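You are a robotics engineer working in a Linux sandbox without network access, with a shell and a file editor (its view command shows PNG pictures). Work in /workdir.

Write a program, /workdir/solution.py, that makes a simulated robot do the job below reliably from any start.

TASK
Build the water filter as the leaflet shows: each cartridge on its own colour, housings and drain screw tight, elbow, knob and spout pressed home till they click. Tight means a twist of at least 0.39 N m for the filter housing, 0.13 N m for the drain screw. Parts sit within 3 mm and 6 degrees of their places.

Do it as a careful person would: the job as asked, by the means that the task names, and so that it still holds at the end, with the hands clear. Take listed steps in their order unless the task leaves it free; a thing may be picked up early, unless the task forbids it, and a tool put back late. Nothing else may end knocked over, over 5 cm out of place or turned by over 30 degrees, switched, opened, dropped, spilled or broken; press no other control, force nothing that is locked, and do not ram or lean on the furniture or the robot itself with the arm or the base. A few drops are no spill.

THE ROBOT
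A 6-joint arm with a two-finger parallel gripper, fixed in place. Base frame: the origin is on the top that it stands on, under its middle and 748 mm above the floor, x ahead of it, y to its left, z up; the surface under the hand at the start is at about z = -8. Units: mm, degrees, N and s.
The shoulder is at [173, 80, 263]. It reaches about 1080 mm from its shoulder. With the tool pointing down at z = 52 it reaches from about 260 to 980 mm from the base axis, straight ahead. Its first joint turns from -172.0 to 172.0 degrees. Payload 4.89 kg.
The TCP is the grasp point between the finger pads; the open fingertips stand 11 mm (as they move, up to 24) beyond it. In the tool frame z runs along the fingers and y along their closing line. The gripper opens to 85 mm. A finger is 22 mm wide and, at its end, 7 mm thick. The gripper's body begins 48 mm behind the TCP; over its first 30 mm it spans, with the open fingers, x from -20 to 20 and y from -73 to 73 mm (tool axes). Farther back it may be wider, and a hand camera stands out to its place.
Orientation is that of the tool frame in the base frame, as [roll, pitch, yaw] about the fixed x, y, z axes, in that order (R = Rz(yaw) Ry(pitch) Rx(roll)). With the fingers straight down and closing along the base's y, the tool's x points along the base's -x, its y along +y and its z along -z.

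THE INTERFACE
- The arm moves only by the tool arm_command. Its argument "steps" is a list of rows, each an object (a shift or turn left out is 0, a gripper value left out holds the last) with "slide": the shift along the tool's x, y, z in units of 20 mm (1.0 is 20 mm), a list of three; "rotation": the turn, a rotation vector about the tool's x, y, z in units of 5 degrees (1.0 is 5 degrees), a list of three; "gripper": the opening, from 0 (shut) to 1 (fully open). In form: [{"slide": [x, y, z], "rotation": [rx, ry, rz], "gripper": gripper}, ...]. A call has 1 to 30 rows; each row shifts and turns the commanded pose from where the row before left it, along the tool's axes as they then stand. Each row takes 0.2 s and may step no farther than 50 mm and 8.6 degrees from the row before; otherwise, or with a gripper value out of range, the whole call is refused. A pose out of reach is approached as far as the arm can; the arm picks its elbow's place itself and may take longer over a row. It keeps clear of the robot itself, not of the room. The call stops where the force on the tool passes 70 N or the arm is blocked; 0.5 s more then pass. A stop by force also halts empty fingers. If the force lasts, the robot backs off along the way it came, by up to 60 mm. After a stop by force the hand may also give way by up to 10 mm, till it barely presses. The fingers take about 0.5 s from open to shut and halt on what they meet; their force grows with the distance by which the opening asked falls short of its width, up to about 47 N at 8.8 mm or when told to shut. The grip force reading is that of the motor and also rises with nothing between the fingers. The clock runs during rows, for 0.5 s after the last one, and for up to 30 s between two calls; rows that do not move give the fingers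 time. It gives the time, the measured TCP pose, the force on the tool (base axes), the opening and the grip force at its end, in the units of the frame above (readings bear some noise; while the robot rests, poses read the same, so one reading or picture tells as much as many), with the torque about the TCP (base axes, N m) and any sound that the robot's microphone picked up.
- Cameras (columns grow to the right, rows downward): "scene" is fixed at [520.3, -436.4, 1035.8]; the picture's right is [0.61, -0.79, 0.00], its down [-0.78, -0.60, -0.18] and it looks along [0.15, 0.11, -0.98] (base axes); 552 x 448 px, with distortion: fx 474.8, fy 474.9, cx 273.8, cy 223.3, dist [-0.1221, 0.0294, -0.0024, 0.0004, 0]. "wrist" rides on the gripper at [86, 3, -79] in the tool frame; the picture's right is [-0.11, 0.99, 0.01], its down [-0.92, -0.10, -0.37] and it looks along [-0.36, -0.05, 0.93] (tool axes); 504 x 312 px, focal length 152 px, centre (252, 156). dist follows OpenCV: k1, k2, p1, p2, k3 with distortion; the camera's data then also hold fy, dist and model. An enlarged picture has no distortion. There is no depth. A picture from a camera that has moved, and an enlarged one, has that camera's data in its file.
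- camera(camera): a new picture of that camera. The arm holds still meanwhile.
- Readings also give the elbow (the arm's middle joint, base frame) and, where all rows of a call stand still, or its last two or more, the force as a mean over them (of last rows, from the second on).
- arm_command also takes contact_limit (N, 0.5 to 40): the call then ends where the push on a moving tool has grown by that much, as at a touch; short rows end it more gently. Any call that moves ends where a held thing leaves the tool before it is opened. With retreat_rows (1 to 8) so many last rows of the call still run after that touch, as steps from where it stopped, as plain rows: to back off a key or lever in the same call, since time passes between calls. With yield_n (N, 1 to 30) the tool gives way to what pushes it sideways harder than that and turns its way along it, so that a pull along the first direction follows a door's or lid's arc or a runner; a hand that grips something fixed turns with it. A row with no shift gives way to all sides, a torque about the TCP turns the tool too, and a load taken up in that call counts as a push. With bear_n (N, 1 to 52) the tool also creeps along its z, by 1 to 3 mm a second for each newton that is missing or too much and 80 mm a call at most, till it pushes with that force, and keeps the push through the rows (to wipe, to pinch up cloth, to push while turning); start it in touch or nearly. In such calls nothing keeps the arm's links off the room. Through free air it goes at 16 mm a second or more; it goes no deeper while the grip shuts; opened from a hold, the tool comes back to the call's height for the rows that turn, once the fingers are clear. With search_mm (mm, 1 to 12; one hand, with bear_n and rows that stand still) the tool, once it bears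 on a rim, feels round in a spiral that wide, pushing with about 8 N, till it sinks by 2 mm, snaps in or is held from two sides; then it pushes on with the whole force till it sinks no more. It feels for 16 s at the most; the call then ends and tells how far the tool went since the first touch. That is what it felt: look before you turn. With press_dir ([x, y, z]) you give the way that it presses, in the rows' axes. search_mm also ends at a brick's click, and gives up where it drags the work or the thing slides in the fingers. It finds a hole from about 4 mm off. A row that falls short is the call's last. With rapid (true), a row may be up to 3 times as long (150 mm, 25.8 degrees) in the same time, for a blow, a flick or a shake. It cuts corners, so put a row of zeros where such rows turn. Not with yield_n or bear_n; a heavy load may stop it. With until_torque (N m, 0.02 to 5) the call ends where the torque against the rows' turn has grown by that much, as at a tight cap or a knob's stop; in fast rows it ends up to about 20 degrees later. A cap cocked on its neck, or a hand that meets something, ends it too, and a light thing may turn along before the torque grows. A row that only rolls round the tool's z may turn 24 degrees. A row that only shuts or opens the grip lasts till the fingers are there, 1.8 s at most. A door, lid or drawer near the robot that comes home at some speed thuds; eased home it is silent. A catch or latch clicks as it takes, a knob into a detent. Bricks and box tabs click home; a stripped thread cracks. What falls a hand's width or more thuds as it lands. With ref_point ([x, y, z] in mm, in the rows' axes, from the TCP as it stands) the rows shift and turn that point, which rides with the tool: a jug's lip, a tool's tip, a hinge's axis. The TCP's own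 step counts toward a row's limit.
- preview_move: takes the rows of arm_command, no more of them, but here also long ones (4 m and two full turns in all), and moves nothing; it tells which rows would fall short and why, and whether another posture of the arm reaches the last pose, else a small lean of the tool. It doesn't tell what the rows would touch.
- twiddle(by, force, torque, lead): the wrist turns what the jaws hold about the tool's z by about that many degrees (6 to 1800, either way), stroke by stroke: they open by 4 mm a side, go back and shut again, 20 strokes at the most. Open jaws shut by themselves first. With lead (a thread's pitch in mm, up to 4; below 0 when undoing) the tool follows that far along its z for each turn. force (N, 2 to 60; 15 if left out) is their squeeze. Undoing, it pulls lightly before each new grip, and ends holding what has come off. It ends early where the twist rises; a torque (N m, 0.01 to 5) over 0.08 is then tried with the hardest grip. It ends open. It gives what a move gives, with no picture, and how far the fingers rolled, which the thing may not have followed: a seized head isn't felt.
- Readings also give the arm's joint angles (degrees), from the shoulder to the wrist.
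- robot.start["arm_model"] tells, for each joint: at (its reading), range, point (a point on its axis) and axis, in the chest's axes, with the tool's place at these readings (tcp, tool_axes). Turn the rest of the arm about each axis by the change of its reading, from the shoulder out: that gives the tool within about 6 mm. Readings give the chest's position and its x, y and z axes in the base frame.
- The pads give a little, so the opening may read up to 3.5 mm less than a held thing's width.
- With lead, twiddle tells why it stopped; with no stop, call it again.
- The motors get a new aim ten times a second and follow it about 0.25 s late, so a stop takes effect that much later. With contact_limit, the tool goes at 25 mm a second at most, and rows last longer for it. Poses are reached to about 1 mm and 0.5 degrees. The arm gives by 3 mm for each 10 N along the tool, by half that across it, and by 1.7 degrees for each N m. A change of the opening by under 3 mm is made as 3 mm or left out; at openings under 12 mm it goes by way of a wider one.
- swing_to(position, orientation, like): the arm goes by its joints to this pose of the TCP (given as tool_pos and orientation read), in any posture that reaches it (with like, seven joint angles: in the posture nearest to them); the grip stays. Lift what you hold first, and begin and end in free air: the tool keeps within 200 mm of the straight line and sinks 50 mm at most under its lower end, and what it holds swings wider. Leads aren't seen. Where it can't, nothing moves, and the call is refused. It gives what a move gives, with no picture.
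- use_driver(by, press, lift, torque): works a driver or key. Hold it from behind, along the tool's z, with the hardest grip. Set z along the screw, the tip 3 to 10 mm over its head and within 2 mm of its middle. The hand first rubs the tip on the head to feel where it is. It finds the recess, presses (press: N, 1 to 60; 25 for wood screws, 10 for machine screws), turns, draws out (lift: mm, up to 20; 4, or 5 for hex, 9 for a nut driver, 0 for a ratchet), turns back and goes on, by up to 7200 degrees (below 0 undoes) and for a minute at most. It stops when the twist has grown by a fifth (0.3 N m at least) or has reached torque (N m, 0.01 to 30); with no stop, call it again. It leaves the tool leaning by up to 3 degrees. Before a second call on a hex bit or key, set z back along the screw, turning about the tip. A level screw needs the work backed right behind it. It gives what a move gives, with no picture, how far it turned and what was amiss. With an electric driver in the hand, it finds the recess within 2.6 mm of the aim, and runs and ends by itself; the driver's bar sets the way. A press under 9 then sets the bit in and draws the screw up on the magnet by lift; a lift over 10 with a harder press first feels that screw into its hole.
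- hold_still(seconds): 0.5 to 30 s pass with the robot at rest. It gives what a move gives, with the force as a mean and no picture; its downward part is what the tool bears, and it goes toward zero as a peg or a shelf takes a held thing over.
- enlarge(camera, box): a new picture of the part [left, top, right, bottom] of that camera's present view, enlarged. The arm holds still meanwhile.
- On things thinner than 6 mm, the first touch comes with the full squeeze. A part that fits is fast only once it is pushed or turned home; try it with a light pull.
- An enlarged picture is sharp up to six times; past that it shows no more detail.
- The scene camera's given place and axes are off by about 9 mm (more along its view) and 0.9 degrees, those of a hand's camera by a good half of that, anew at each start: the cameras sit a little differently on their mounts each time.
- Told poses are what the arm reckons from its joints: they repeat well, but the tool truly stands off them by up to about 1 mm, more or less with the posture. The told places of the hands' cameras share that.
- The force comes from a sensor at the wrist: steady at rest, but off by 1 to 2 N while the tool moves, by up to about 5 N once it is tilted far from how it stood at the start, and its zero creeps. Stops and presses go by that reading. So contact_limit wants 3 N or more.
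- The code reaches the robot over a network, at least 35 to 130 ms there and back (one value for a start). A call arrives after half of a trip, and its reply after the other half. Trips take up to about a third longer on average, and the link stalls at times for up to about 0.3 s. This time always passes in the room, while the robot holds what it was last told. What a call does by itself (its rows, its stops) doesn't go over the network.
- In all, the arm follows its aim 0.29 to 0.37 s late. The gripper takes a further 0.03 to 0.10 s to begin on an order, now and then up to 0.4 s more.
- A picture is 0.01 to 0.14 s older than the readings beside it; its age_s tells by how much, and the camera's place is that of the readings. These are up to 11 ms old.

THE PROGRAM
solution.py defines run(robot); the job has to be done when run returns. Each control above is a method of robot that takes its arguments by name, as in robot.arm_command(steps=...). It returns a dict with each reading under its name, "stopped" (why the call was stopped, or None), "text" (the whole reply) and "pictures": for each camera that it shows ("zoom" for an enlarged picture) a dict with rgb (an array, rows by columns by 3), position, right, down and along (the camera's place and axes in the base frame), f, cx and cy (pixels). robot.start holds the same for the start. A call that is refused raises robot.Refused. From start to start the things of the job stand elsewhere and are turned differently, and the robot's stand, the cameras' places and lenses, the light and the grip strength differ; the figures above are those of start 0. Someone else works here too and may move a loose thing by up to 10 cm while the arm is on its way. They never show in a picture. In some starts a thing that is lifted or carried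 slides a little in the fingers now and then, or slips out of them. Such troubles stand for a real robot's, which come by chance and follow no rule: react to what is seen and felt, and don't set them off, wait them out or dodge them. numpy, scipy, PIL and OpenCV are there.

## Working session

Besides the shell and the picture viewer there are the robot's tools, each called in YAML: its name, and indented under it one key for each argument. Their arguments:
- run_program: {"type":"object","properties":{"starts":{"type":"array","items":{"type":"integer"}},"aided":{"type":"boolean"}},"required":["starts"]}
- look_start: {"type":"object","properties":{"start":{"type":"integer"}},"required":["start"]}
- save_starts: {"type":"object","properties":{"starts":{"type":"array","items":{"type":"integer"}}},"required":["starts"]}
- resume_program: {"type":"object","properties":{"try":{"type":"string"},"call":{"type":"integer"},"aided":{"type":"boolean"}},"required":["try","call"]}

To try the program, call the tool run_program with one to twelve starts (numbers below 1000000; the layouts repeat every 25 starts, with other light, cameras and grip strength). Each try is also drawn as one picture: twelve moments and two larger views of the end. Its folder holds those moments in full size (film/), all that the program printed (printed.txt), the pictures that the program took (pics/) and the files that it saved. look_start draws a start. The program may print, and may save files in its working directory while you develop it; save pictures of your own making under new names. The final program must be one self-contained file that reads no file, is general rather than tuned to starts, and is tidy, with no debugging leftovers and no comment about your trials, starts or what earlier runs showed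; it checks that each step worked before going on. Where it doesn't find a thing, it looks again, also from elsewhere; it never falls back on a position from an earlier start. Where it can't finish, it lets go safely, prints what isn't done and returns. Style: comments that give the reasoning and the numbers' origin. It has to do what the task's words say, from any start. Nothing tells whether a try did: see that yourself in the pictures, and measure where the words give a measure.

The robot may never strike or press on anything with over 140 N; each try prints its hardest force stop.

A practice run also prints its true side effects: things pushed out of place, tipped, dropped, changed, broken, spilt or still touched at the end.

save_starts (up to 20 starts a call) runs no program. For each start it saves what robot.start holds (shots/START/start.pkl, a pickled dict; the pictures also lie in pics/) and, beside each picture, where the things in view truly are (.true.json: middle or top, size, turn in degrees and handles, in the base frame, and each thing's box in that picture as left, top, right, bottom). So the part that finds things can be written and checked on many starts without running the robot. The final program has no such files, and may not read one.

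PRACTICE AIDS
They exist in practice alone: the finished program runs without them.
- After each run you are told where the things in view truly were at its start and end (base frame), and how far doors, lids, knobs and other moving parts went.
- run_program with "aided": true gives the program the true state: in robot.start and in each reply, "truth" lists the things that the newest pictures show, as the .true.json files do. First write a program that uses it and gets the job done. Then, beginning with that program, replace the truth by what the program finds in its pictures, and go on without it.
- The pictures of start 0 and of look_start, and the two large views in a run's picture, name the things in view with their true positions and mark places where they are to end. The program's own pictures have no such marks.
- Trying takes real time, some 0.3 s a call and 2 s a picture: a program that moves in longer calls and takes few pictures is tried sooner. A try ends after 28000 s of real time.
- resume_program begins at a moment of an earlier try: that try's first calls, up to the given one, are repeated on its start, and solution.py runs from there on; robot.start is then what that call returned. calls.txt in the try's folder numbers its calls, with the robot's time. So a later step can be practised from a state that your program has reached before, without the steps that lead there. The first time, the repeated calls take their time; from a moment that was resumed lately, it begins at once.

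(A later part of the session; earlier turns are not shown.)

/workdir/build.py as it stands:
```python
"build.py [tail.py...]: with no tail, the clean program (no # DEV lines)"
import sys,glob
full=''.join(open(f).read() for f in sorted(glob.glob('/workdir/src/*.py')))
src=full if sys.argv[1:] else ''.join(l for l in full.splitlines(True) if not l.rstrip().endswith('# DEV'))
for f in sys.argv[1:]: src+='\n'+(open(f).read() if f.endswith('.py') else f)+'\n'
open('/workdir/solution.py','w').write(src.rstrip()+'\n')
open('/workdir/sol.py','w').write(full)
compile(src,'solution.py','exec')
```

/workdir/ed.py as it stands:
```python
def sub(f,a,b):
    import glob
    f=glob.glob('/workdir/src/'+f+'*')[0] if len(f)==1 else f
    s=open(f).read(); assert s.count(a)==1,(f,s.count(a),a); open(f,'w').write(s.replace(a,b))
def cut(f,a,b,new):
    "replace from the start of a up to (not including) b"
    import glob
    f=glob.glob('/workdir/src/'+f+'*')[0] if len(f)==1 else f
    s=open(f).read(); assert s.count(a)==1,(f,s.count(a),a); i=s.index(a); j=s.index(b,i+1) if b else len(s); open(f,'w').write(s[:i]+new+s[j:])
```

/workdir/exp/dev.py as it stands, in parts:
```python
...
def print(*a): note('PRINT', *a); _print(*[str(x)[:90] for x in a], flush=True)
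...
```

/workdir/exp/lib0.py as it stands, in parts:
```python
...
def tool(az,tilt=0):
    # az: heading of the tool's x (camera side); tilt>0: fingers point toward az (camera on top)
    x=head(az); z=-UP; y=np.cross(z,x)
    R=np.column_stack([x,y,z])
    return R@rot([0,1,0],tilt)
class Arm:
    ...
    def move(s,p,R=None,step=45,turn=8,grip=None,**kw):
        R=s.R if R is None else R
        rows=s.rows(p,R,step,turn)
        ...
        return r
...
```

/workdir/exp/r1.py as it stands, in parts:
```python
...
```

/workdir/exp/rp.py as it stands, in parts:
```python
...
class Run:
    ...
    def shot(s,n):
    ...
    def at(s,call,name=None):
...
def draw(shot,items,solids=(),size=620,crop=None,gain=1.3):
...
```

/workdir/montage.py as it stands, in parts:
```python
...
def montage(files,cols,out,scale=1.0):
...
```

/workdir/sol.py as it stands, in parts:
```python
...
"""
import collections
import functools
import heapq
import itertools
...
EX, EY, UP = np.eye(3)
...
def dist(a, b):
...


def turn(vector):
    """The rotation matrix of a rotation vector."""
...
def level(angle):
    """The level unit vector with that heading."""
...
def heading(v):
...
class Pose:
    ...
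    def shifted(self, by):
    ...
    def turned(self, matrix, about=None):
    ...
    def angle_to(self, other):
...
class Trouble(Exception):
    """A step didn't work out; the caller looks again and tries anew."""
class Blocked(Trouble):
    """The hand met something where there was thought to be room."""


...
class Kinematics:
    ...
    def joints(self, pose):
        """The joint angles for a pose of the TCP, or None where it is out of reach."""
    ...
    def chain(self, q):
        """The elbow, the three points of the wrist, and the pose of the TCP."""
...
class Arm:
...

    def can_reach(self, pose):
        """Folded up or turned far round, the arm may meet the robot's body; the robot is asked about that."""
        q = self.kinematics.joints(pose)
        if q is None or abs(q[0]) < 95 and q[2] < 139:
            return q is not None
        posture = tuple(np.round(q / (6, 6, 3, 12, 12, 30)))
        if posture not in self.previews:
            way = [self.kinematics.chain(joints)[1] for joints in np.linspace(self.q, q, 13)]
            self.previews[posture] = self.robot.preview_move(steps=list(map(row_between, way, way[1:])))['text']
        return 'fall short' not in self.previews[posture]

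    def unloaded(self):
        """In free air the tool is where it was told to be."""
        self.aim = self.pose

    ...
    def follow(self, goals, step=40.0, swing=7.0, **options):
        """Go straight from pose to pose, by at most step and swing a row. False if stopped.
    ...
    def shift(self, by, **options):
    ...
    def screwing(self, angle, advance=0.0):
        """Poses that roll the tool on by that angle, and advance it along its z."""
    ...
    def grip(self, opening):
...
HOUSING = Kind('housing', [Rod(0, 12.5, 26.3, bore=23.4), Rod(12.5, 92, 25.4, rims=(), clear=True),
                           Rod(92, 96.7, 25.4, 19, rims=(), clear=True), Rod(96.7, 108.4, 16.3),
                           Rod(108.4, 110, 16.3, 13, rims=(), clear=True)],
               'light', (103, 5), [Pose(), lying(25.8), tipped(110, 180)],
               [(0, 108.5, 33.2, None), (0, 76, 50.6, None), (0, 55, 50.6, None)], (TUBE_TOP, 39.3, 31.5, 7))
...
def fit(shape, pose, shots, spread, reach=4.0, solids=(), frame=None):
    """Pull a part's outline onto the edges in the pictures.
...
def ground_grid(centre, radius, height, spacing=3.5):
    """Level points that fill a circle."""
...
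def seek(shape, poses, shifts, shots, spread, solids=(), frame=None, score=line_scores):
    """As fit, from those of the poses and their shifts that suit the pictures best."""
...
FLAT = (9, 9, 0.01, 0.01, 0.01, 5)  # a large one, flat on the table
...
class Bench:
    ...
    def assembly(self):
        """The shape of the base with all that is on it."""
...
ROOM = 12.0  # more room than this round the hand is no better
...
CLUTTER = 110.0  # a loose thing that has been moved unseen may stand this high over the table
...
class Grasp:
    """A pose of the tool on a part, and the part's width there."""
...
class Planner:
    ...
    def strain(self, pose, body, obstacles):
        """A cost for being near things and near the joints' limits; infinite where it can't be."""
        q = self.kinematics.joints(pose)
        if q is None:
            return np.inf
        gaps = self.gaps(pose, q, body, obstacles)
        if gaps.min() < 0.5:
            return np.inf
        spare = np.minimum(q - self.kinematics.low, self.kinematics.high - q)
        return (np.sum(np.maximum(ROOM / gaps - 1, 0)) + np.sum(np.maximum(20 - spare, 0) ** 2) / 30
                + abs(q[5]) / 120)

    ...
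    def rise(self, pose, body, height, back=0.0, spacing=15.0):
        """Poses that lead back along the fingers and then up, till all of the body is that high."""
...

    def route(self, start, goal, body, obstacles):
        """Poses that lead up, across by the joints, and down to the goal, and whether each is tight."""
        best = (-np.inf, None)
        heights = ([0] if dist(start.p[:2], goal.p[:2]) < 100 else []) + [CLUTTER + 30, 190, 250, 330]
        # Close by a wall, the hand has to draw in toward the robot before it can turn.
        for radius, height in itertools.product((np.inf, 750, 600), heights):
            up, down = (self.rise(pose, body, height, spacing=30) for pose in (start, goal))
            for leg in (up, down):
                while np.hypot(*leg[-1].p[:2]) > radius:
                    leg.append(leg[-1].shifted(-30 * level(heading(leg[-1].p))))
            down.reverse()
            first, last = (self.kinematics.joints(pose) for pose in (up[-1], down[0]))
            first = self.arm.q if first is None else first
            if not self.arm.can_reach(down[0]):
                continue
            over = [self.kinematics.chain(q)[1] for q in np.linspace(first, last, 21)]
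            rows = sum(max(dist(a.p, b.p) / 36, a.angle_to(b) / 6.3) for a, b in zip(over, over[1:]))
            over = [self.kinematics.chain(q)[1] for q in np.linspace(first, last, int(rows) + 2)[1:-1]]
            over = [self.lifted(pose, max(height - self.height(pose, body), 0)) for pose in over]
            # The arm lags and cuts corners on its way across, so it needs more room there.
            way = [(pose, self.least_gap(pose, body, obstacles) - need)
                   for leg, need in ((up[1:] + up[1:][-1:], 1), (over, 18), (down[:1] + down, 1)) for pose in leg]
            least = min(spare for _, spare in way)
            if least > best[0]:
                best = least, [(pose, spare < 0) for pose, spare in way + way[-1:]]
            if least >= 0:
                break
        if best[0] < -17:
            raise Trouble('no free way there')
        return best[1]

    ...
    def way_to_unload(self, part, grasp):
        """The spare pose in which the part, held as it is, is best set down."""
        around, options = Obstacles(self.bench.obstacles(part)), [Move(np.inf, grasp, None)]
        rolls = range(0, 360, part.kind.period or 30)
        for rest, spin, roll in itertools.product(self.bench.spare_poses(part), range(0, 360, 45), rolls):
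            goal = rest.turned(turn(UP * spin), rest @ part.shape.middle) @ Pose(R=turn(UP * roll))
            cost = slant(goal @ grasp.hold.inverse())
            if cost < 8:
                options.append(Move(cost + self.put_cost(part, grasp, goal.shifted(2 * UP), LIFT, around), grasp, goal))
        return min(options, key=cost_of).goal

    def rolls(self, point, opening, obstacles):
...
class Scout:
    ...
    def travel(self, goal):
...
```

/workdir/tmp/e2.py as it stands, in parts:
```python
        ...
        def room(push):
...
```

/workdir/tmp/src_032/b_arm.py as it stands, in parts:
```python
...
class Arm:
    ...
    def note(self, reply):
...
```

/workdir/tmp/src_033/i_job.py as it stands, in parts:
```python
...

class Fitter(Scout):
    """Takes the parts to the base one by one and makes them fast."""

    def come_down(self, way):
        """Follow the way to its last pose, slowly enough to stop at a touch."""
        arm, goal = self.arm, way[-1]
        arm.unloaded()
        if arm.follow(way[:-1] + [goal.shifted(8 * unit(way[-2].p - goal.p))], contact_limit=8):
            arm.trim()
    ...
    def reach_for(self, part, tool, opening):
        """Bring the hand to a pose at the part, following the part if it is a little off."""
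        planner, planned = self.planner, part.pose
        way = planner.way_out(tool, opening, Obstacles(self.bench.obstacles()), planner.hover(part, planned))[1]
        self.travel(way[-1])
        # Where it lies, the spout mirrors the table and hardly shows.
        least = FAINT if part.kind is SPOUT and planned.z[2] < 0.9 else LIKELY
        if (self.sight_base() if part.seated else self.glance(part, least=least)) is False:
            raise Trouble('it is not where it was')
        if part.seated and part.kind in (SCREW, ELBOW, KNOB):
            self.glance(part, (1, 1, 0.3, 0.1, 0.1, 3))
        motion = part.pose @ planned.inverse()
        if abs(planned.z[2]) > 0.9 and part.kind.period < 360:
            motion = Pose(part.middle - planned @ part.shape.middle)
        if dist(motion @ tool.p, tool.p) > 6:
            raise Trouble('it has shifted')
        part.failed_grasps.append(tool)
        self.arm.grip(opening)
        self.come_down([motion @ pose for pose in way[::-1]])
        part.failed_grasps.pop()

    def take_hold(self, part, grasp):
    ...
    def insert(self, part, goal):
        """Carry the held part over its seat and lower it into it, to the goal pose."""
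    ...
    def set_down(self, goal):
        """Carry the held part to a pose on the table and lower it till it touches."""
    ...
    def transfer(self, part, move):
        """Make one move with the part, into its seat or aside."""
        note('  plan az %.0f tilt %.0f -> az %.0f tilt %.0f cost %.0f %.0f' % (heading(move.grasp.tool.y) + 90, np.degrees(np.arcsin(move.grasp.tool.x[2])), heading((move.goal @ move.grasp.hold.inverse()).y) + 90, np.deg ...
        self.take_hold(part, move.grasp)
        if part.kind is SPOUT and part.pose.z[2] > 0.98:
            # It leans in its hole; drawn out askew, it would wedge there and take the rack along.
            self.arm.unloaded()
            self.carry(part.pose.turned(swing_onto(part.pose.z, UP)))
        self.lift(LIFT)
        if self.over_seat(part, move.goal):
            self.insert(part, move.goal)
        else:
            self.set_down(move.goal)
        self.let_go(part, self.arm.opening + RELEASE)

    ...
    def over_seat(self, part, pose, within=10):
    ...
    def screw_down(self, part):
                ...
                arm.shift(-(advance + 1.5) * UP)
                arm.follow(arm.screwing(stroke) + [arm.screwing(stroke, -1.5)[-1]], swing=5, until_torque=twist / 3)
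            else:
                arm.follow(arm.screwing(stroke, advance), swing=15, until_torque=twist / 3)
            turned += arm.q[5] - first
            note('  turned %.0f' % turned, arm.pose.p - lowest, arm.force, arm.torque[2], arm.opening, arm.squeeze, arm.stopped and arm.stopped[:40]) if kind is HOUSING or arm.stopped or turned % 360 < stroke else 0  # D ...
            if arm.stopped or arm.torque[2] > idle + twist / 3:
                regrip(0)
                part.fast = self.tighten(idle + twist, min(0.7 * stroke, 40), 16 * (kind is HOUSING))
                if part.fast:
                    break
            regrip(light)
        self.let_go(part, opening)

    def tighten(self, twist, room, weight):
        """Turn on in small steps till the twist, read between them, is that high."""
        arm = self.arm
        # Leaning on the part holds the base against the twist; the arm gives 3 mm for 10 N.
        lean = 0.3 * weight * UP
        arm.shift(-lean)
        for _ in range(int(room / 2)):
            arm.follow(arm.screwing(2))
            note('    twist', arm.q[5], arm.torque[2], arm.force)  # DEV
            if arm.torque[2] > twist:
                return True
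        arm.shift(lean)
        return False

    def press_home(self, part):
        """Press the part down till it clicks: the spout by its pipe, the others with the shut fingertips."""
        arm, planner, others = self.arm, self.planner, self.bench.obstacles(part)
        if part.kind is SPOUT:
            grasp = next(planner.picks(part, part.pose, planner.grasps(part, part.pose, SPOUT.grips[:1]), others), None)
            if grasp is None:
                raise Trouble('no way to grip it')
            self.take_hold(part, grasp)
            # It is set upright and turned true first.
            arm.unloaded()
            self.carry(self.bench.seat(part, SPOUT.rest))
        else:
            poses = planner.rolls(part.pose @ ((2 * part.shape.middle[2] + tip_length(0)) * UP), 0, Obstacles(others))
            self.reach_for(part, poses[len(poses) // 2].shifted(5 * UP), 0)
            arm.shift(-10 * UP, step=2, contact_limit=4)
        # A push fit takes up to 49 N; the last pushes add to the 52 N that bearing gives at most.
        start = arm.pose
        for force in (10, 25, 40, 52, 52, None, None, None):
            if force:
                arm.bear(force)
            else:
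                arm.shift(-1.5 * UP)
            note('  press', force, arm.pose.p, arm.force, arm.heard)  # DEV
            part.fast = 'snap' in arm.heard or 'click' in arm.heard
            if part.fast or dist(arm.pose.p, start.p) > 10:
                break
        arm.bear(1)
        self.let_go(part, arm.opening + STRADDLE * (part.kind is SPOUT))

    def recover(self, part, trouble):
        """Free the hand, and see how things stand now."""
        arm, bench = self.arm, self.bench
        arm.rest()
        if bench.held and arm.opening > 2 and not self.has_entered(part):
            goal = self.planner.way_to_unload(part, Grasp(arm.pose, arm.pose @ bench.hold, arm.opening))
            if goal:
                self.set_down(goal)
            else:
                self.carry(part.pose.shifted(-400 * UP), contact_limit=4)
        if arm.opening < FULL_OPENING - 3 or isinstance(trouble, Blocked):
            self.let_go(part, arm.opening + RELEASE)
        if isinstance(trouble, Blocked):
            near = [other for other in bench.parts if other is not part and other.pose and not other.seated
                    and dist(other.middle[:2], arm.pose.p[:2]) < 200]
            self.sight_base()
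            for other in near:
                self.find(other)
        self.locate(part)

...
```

```bash
cd /workdir
python3 - <<'E'
from ed import sub, cut
sub('b','"""The hand met something where there was thought to be room."""','"""Something is in the way of the hand or the arm."""')
cut('b','    def can_reach(self, pose):','    def unloaded(self):','''    def gets_along(self, poses):
        """Whether the arm can go through the poses without meeting the robot's body; the robot is asked."""
        way = [self.pose] + poses[::-(len(poses) // 30 + 1)][::-1]
        return 'fall short' not in self.robot.preview_move(steps=list(map(row_between, way, way[1:])))['text']

    def can_reach(self, pose):
        """The same for one pose. It is in doubt only if the arm is turned far round, leans back or is folded up."""
        q = self.kinematics.joints(pose)
        if q is None or abs(q[0]) < 95 and q[1] > -10 and q[2] < 139:
            return q is not None
        posture = tuple(np.round(q / (4, 6, 3, 12, 12, 30)))
        if posture not in self.previews:
            self.previews[posture] = self.gets_along([self.kinematics.chain(at)[1] for at in np.linspace(self.q, q, 13)])
        return self.previews[posture]

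''')
sub('g','''        return (np.sum(np.maximum(ROOM / gaps - 1, 0)) + np.sum(np.maximum(20 - spare, 0) ** 2) / 30
                + abs(q[5]) / 120)''','''        # With the elbow bent by under 22 degrees, the arm is within 12 mm of its full reach.
        return (np.sum(np.maximum(ROOM / gaps - 1, 0)) + np.sum(np.maximum(20 - spare, 0) ** 2) / 30
                + 1.5 * max(22 - q[2], 0) + abs(q[5]) / 120)''')
cut('g','    def route(self, start, goal, body, obstacles):','            first, last = (self','''    def climb(self, pose, body, height, radii):
        """Poses that lead up till all of the body is that high, and to between those distances from the robot."""
        leg, out = self.rise(pose, body, height, spacing=30), level(heading(pose.p))
        short = max(radii[0] - np.hypot(*pose.p[:2]), 0)
        leg = [at.shifted(np.clip(30 * (k - 1), 0, short) * out) for k, at in enumerate(leg)]
        while np.hypot(*leg[-1].p[:2]) > radii[1]:
            leg.append(leg[-1].shifted(-30 * out))
        return leg

    def route(self, start, goal, body, obstacles):
        """Poses that lead up, across by the joints, and down to the goal, and whether each is tight."""
        best = (-17, None)
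        heights = ([0] if dist(start.p[:2], goal.p[:2]) < 100 else []) + [CLUTTER + 30, 190, 250, 330]
        # Close by a wall, the hand has to draw in before it can turn; close by the robot, it has to make outward.
        for radii, height in itertools.product(((0, np.inf), (0, 750), (500, 750), (500, 600)), heights):
            up, down = self.climb(start, body, height, radii), self.climb(goal, body, height, radii)[::-1]
''')
sub('g','''            if least > best[0]:
                best = least, [(pose, spare < 0) for pose, spare in way + way[-1:]]
            if least >= 0:
                break
        if best[0] < -17:
            raise Trouble('no free way there')
''','''            if least > best[0] and self.arm.gets_along([pose for pose, _ in way]):
                best = least, [(pose, spare < 0) for pose, spare in way + way[-1:]]
            if best[0] >= 0:
                break
        note('  route', radii, height, '%.0f' % best[0]) if radii[0] else 0  # DEV
        if best[1] is None:
            raise Blocked('no free way there')
''')
sub('g','''        return min(options, key=cost_of).goal
''','''        goal = min(options, key=cost_of).goal
        if goal is None:
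            raise Blocked('no way to set it down')
        return goal
''')
sub('i','''        self.travel(way[-1])
        # Where it lies''','''        with blaming(part, tool):
            self.travel(way[-1])
        # Where it lies''')
sub('i','''        part.failed_grasps.append(tool)
        self.arm.grip(opening)
        self.come_down([motion @ pose for pose in way[::-1]])
        part.failed_grasps.pop()
''','''        self.arm.grip(opening)
        with blaming(part, tool):
            self.come_down([motion @ pose for pose in way[::-1]])
''')
sub('i','''class Fitter(Scout):''','''@contextlib.contextmanager
def blaming(part, tool):
    """If the hand gets blocked meanwhile, the part is next gripped another way than at that pose of the tool."""
    try:
        yield
    except Blocked:
        part.failed_grasps.append(tool)
        raise


class Fitter(Scout):''')
sub('a','import collections\n','import collections\nimport contextlib\n')
sub('i','''        if self.over_seat(part, move.goal):
            self.insert(part, move.goal)
        else:
            self.set_down(move.goal)
''','''        with blaming(part, move.grasp.tool):
            if self.over_seat(part, move.goal):
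                self.insert(part, move.goal)
            else:
                self.set_down(move.goal)
''')
sub('i','''            goal = self.planner.way_to_unload(part, Grasp(arm.pose, arm.pose @ bench.hold, arm.opening))
            if goal:
                self.set_down(goal)
            else:
''','''            try:
                self.set_down(self.planner.way_to_unload(part, Grasp(arm.pose, arm.pose @ bench.hold, arm.opening)))
            except Blocked:
''')
sub('i',"self.tighten(idle + twist, min(0.7 * stroke, 40), 16 * (kind is HOUSING))","self.tighten(twist, idle, min(0.7 * stroke, 30))")
cut('i','    def tighten(self','    def press_home','''    def tighten(self, twist, idle, room):
        """Turn on in small steps, by room at most, till the twist that is read between them is that far over idle."""
        arm = self.arm
        # The base is loose. Leaning on the part with 70 N for each N m holds it; the arm gives 3 mm for 10 N.
        lean = 0.3 * 70 * twist * UP
        # The arm also gives 1.7 degrees for each N m, so at a hard stop a step adds 2.4 times the twist at most.
        step = 4 * twist
        arm.shift(-lean, step=4)
        for _ in range(int(room / step)):
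            arm.follow(arm.screwing(step))
            note('    twist', arm.q[5], arm.torque[2], arm.force, arm.pose.p)  # DEV
            if arm.torque[2] > idle + twist:
                break
        tight = arm.torque[2] > idle + twist
        arm.shift((arm.pose.p - arm.aim.p) * UP)
        return tight

''')
E
sed -n '/def screw_down/,/def tighten/p' src/i_job.py | head -50
```

```text
    def screw_down(self, part):
        """Turn the part down its thread stroke by stroke, and tighten it."""
        arm, bench, kind = self.arm, self.bench, part.kind
        pitch, twist = THREADS[kind]
        _, height, width, _ = kind.grips[0]
        width, opening = width * part.scale, width * part.scale + 8
        lowest = bench.on_base(part.at, kind.home + height - GRIP_DEPTH) + tip_length(width) * UP
        poses = self.planner.rolls(lowest, opening, Obstacles(bench.obstacles(part)))
        stroke = 5 * (len(poses) - 1)
        note('  stroke', stroke)  # DEV
        if stroke < 15:
            raise Trouble('no room to turn it')
        self.reach_for(part, poses[0].shifted(part.scale * (kind.rest - kind.home) * UP), opening)
        first, idle = arm.q[5], arm.torque[2]

        def regrip(closed):
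            arm.unloaded()
            back = arm.screwing(first - arm.q[5])[:-1] + [Pose(arm.pose.p, poses[0].R)] * 2
            arm.follow([opening] + back + [closed], swing=22)

        # A light grip slips at the thread's end, before the base turns or the thread strips.
        light, needed, turned = width - 1.8, 360 * part.scale * (kind.rest - kind.home) / pitch, 0.0
        arm.grip(light)
        for _ in range(int(2 * needed / stroke) + 3):
            advance = min(pitch * stroke / 360, arm.pose.p[2] - lowest[2])
            if kind is HOUSING and turned + stroke > 0.7 * needed:
                # Near the end the hand goes slowly, and leans with 5 N so that the base doesn't turn along.
                arm.shift(-(advance + 1.5) * UP)
                arm.follow(arm.screwing(stroke) + [arm.screwing(stroke, -1.5)[-1]], swing=5, until_torque=twist / 3)
            else:
                arm.follow(arm.screwing(stroke, advance), swing=15, until_torque=twist / 3)
            turned += arm.q[5] - first
            note('  turned %.0f' % turned, arm.pose.p - lowest, arm.force, arm.torque[2], arm.opening, arm.squeeze, arm.stopped and arm.stopped[:40]) if kind is HOUSING or arm.stopped or turned % 360 < stroke else 0  # DEV
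            if arm.stopped or arm.torque[2] > idle + twist / 3:
                regrip(0)
                part.fast = self.tighten(twist, idle, min(0.7 * stroke, 30))
                if part.fast:
                    break
            regrip(light)
        self.let_go(part, opening)

    def tighten(self, twist, idle, room):
```

```bash
cd /workdir && export OMP_NUM_THREADS=1 OPENBLAS_NUM_THREADS=1; python3 - <<'E'
from ed import sub, cut
sub('g','''            if best[0] >= 0:
''','''            note('  route refused', radii, height) if least > best[0] else 0  # DEV
            if best[0] >= 0:
''')
sub('b','''            self.previews[posture] = self.gets_along([self.kinematics.chain(at)[1] for at in np.linspace(self.q, q, 13)])
''','''            way = [self.kinematics.chain(joints)[1] for joints in np.linspace(self.q, q, 13)]
            self.previews[posture] = self.gets_along(way)
''')
E
python3 build.py && python3 exp/lint.py; python3 build.py exp/dev.py; grep -B12 -A3 "^1127.*base" runs/032_start255/notes.txt | sed 's/  */ /g' | cut -c1-140; sed -i 's/R=Run(.033_start275.)/R=Run("033_start275")/' exp/r1.py; python3 exp/r1.py | head
```

```text
unused in red_scores {'_solids'}
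unused def run
never read {'_'} undefined set()
attrs never read set()
long [] trailing [] 2507
1082 #878 gripped 37.6 36.7 [ 0.7 -1.3 -1.3] 51.4
1082 #879 match elbow 1 0.75 [-1.5 -0.8 -0.1] 14.3 TRUE[-0.2 -2. -0. ] tilt 90
1084 #880 weight 1.0 0.05
1089 #882 in hand 0.76 0.76 aside 0.6 [-0.4 0.4 0.3] [ 0.4 -0.5 0.7] TRUE[ 0.5 -1.3 0.5] tilt 90 TRUE[ 0. -1.2 0.7] tilt 90
1101 #889 match elbow 2 0.76 [ 0.4 0.3 -5.3] 0.2 TRUE[ 0.4 -2. 0.1] tilt 90
1101 #889 sits [-90.1 228.7 -43.4] lean 90.1 yaw 157.4
1101 #920 plan az 210 tilt 30 -> az 120 tilt -60 cost 14 47 [ 548.4 -134.2 30. ]
1108 #922 match elbow 1 0.72 [ 0.2 -0.1 0. ] 0.1 TRUE[ 0.3 -1.9 0.1] tilt 90
1118 #926 gripped 32.3 31.1 [ 0.5 -1.4 -1.2] 52.0
1118 #927 match elbow 1 0.65 [-1.4 1.5 0. ] 1.0 TRUE[ 0.6 -1.4 0.1] tilt 90
1119 #928 weight 1.1 0.11
1127 #932 in hand 0.69 0.67 aside 0.4 [-0.8 0.2 1.1] [-0.1 -0.8 0.3] TRUE[-0.7 -0.8 -0.6] tilt 1 TRUE[-1.6 0.2 -0.8] tilt 1
1127 #933 base 0.42 [ 3.9 4.8 -0. ] 4.15 [ 665.2 -161.6 -2.4]
1127 #934 guide 0.36 [ 0.3 0.4 -0. ]
1130 #937 over [ 0.1 0.2 12.7] -2.6
1132 #938 down [-0.1 0.3 9.9] [ 1.4 -3.2 -1.8] stopped in row 4: the force on the tool 
  match spout 1 0.64 [-0.3  1.2  0.4] 0.8 
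[ 953.5 -479.7  127.6] [ 954.6 -479.5  127.5] [-42.7  76.8  27.  132.   60.3 -42.8] [-30.   65.4  41.1 106.3 133.9  90. ]
[-30.   63.8  39.8 103.4 133.9  90. ] 18.999916260503497
upright [-44.   74.   32.  135.7  56.  -44.6] 8.104148762869618
ok 37
ok 37
[-30.3  64.7  37.   99.8 132.7  92.8] 18.999916260503497
upright [-43.5  73.7  32.3 136.2  58.2 -42.1] 8.104148762869618
ok 37
ok 37
```

```bash
cd /workdir && export OMP_NUM_THREADS=1 OPENBLAS_NUM_THREADS=1; rm -f tmp/m1.png; grep -A22 "^1127.*base" runs/032_start255/notes.txt | sed 's/  */ /g' | cut -c1-110; grep -B1 -A12 "^1111.*base" runs/032_start259/notes.txt | sed 's/  */ /g' | cut -c1-110; cat > exp/b1.py <<'E'
import sys; sys.path+=['exp','.']
from rp import *
ims=[]
for run,call in eval(sys.argv[1]):
    R=Run(run); f,a,x=R.at(call,'sight_base'); b=f.bench; shot=R.shot(x['shot']); shape=b.assembly()
    solids = [solid for part in b.parts if part.pose and not part.seated for solid in part.solids()]
    p,s=fit(shape,b.base,[shot],FLAT,5.0,solids); p0,s0=fit(shape,b.base,[shot],FLAT,1.5,solids)
    poses = [b.base.turned(turn(UP * yaw)) for yaw in np.arange(-9, 10, 1.5)]
    p2,s2=seek(shape, poses, ground_grid((0, 0), 14, 0, 2), [shot], FLAT, solids)
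    print(run,x['call'],*['%.2f %s %.1f |'%(t,q.p-b.base.p,q.angle_to(b.base)) for q,t in((p0,s0),(p,s),(p2,s2))])
    ims.append(draw(shot,[(shape,b.base),(shape,p2)],solids,size=760))
montage(ims,2,'tmp/m1.png')
E
python3 exp/b1.py "[('032_start255',932),('032_start259',$(grep '^1111.*base' runs/032_start259/notes.txt | sed 's/.*#\([0-9]*\).*/\1/')-1)]"
```

```text
1127 #933 base 0.42 [ 3.9 4.8 -0. ] 4.15 [ 665.2 -161.6 -2.4]
1127 #934 guide 0.36 [ 0.3 0.4 -0. ]
1130 #937 over [ 0.1 0.2 12.7] -2.6
1132 #938 down [-0.1 0.3 9.9] [ 1.4 -3.2 -1.8] stopped in row 4: the force on the tool 
1153 #959 wriggled [-3.4 3. 0. ] [-3.6 3.7 -0.3] [ 3.3 -0.5 -2.3]
1156 #961 down [-3.3 4. 2.7] [ 2.6 -2.6 -2.6] stopped in row 3: the force on the tool 
1159 #965 match elbow 1 0.84 [-0.4 1.8 -1.7] 1.8 TRUE[-2.7 1.6 0.4] tilt 0
1159 #965 sits [-3.2 4.3 -1.7] lean 1.8 yaw 69.3
1159 #966 base 0.48 [-4.5 -4.9 0. ] 4.56 [ 661.1 -166.1 -2.4]
1166 #970 match elbow 2 0.81 [ 0.7 -0.7 -0.5] 0.1 TRUE[-1.4 -0.4 -0.8] tilt 0
1166 #970 sits [-5.5 5.7 -0.5] lean 0.1 yaw 74.9
1166 #981 plan az 217 tilt -30 -> az 142 tilt -30 cost 8 12 [ 548.4 -133.2 30. ]
1170 #983 match elbow 1 0.77 [ 0. 0.3 -0. ] 0.0 TRUE[-1.4 -0.7 -0.8] tilt 0
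1177 #987 gripped 16.7 17.7 [ 0.6 -1.1 -1.2] 52.3
1177 #988 match elbow 1 0.73 [-0.2 -0.1 -0.2] 0.2 TRUE[-1.2 -0.6 -0.6] tilt 0
1179 #989 weight 0.8 0.03
1184 #992 in hand 0.71 0.69 aside 0.3 [-0.4 0. 0.3] [-0.3 -0.4 -0.1] TRUE[-1.6 1.1 -0.7] tilt 0 TRUE[-2. 1.4 -
1184 #993 base 0.48 [ 0.6 -0.2 0. ] 0.01 [ 661.7 -166.3 -2.4]
1184 #994 guide 0.88 [-0.4 -0.6 -0. ]
1187 #997 over [-0.4 0.3 12.3] -1.9
1189 #998 down [ 0.1 -0.1 0.9] [ 0.6 -1.7 -1.9] False
1193 #1002 match elbow 1 0.83 [ 0.3 0.1 -0.5] 0.2 TRUE[-1. 0.4 -0.8] tilt 0
1193 #1002 sits [-0.2 -0.3 -0.5] lean 0.2 yaw -0.2
1111 #868 in hand 0.66 0.67 aside 0.8 [-1. -0.2 0.9] [ 0.3 -3.1 -0.2] TRUE[-2.1 -1.2 0.1] tilt 1 TRUE[-2.5 0. 
1111 #869 base 0.44 [3.2 2.9 0. ] 2.85 [ 640.3 -272.4 -9.1]
1111 #870 guide 0.85 [-0.2 0.3 -0. ]
1115 #873 over [ 0.4 0.6 11.7] 0.0
1116 #874 down [0.3 0.6 9.8] [-1.3 1.2 0.1] stopped in row 4: the force on the tool 
1120 #878 wriggled [-1.2 0.9 0. ] [-1.4 1.8 0.5] [-2.2 5.3 2.1]
1122 #880 down [-1.2 1.7 4.3] [-0.4 2. -0.1] stopped in row 3: the force on the tool 
1123 #881 wriggled [0. 0. 0.] [-0.2 0.8 1.4] [0.4 3.3 1.7]
1125 #883 down [-1.2 1.8 2.3] [0.6 3.3 1.4] False
1129 #887 match elbow 1 0.87 [-1.1 1.9 -1. ] 0.9 TRUE[-2.8 0.5 0.2] tilt 0
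1129 #887 sits [-2.5 4.5 -1. ] lean 0.9 yaw 63.9
1129 #888 base 0.46 [-3.3 -3.5 0. ] 3.06 [ 636.8 -275.6 -9.1]
1136 #892 match elbow 2 0.85 [ 0.2 -0. -0.7] 0.3 TRUE[-1.7 -0.9 -0. ] tilt 0
1136 #892 sits [-4. 5.1 -0.7] lean 0.3 yaw 66.3
032_start255 932 0.37 [-1.1  0.5 -0. ] 0.3 | 0.37 [-1.3  0.6  0. ] 0.3 | 0.42 [ 3.9  4.8 -0. ] 4.2 |
032_start259 868 0.42 [-0.1  0.2  0. ] 0.0 | 0.43 [-0.1  0.2  0. ] 0.0 | 0.44 [3.2 2.9 0. ] 2.9 |
```

View /workdir/tmp/m1.png

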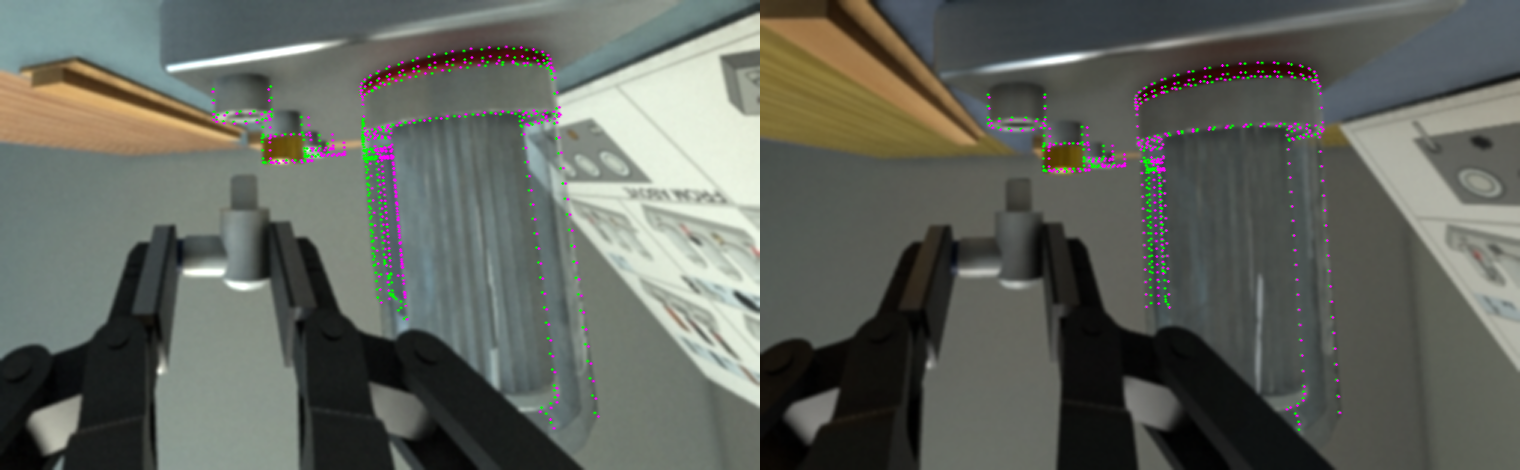

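```bash
cd /workdir && grep -n "def sight_base" -A60 src/h_scout.py
```

```text
181:    def sight_base(self):
182-        """Measure the base anew from where the hand is. False if it had to be sought from elsewhere."""
183-        bench = self.bench
184-        shape = bench.assembly()
185-        solids = [solid for part in bench.parts if part.pose and not part.seated for solid in part.solids()]
186-        shot = self.camera.look(bench.base @ shape.skin, 15, 0.9)
187-        pose, share = fit(shape, bench.base, [shot], FLAT, 5.0, solids)
188-        if share < 0.55:
189-            # Turned a little, it still has some of its lines in place.
190-            poses = [bench.base.turned(turn(UP * yaw)) for yaw in np.arange(-9, 10, 1.5)]
191-            pose, share = max((pose, share), seek(shape, poses, ground_grid((0, 0), 14, 0, 2), [shot], FLAT, solids),
192-                              key=share_of)
193-        note('  base %.2f' % share, pose.p - bench.base.p, '%.2f' % pose.angle_to(bench.base), pose.p)  # DEV
194-        if share > 0.33:
195-            bench.move_base(pose)
196-            return True
197-        for radius, sweep in ((130, 30), (200, 180)):
198-            places = ground_grid(bench.base.p, radius + 100, bench.table + 50, 40)
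199-            shots = self.views(None, places, 2 * radius + 120, 1.1)
200-            poses = [bench.base.turned(turn(UP * yaw)) for yaw in np.arange(-sweep, sweep, 2.5)]
201-            pose, share = seek(shape, poses, ground_grid((0, 0), radius, 0), shots, FLAT)
202-            note('  base sought %.2f' % share, pose.p - bench.base.p, '%.2f' % pose.angle_to(bench.base), pose.p)  # DEV
203-            if share > 0.33:
204-                bench.move_base(pose)
205-                return False
206-        raise Trouble('the base is nowhere to be seen')
207-
208-    def sight_seat(self, part):
209-        """The same, and most closely where the part is to go."""
210-        bench = self.bench
211-        if not self.sight_base():
212-            return False
213-        seat = bench.seat(part, 0)
214-        guide = Shape(PORT_RODS if part.kind.entry == PORT_TOP else BOSS_RODS, bench.scale)
215-        shot = self.camera.look(seat @ guide.skin, 8, 0.3)
216-        solids = [solid for solid in bench.solids() if solid.distance(seat @ guide.skin).max() > 2]
217-        pose, share = fit(guide, seat, [shot], (0.7, 0.7, 0.01, 0.01, 0.01, 0.01), 2.0, solids)
218-        note('  guide %.2f' % share, pose.p - seat.p)  # DEV
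219-        if share > 0.3:
220-            bench.move_base(bench.base.shifted(pose.p - seat.p))
221-        return True
222-
223-    def sight_hold(self):
224-        """See whether the held part has slid in the jaws, and allow for it."""
225-        arm, bench = self.arm, self.bench
226-        pose, shape = arm.pose @ bench.hold, bench.held.shape
227-        pads = arm.pose @ Pose((tip_length(arm.opening) - GRIP_DEPTH) * UP)
228-        shot = self.camera.look(pose @ shape.skin, 15)
229-        stayed = fit(shape, pose, [shot], np.full(6, 0.3), 1.5, frame=pads)[1]
230-        slid, share = fit(shape, pose, [shot], SLIPPED, 5.0, frame=pads)
231-        if stayed < LIKELY:
232-            shot = self.camera.look(pose @ shape.skin, 20 + shape.reach, 0.6)
233-            poses = [pose.turned(turn(angle * pads.y), pads.p) for angle in np.arange(-45, 45, 120 / shape.reach)]
234-            shifts = ground_grid((0, 0), 18, 0, 1.5)[:, [0, 2, 1]] @ pads.R.T
235-            slid, share = max((slid, share), seek(shape, poses, shifts, [shot], SLIPPED, frame=pads), key=share_of)
236-        # One view tells little along its sight lines, so only a shift across them counts.
237-        before, after = pose @ shape.skin, slid @ shape.skin
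238-        aside = np.linalg.norm(np.cross(after - before, unit(before - shot.eye)), axis=1).max()
239-        note('  in hand %.2f %.2f aside %.1f' % (stayed, share, aside), arm.pose.R.T @ (slid @ shape.middle - pose @ shape.middle), turn_vector(arm.pose.R.T @ slid.R @ pose.R.T @ arm.pose.R), _true(bench.held, pose), _true(bench.held, slid))  # DEV
240-        if aside > 1.2 and share > max(stayed + 0.05, 0.3):
241-            bench.hold = arm.pose.inverse() @ slid
```

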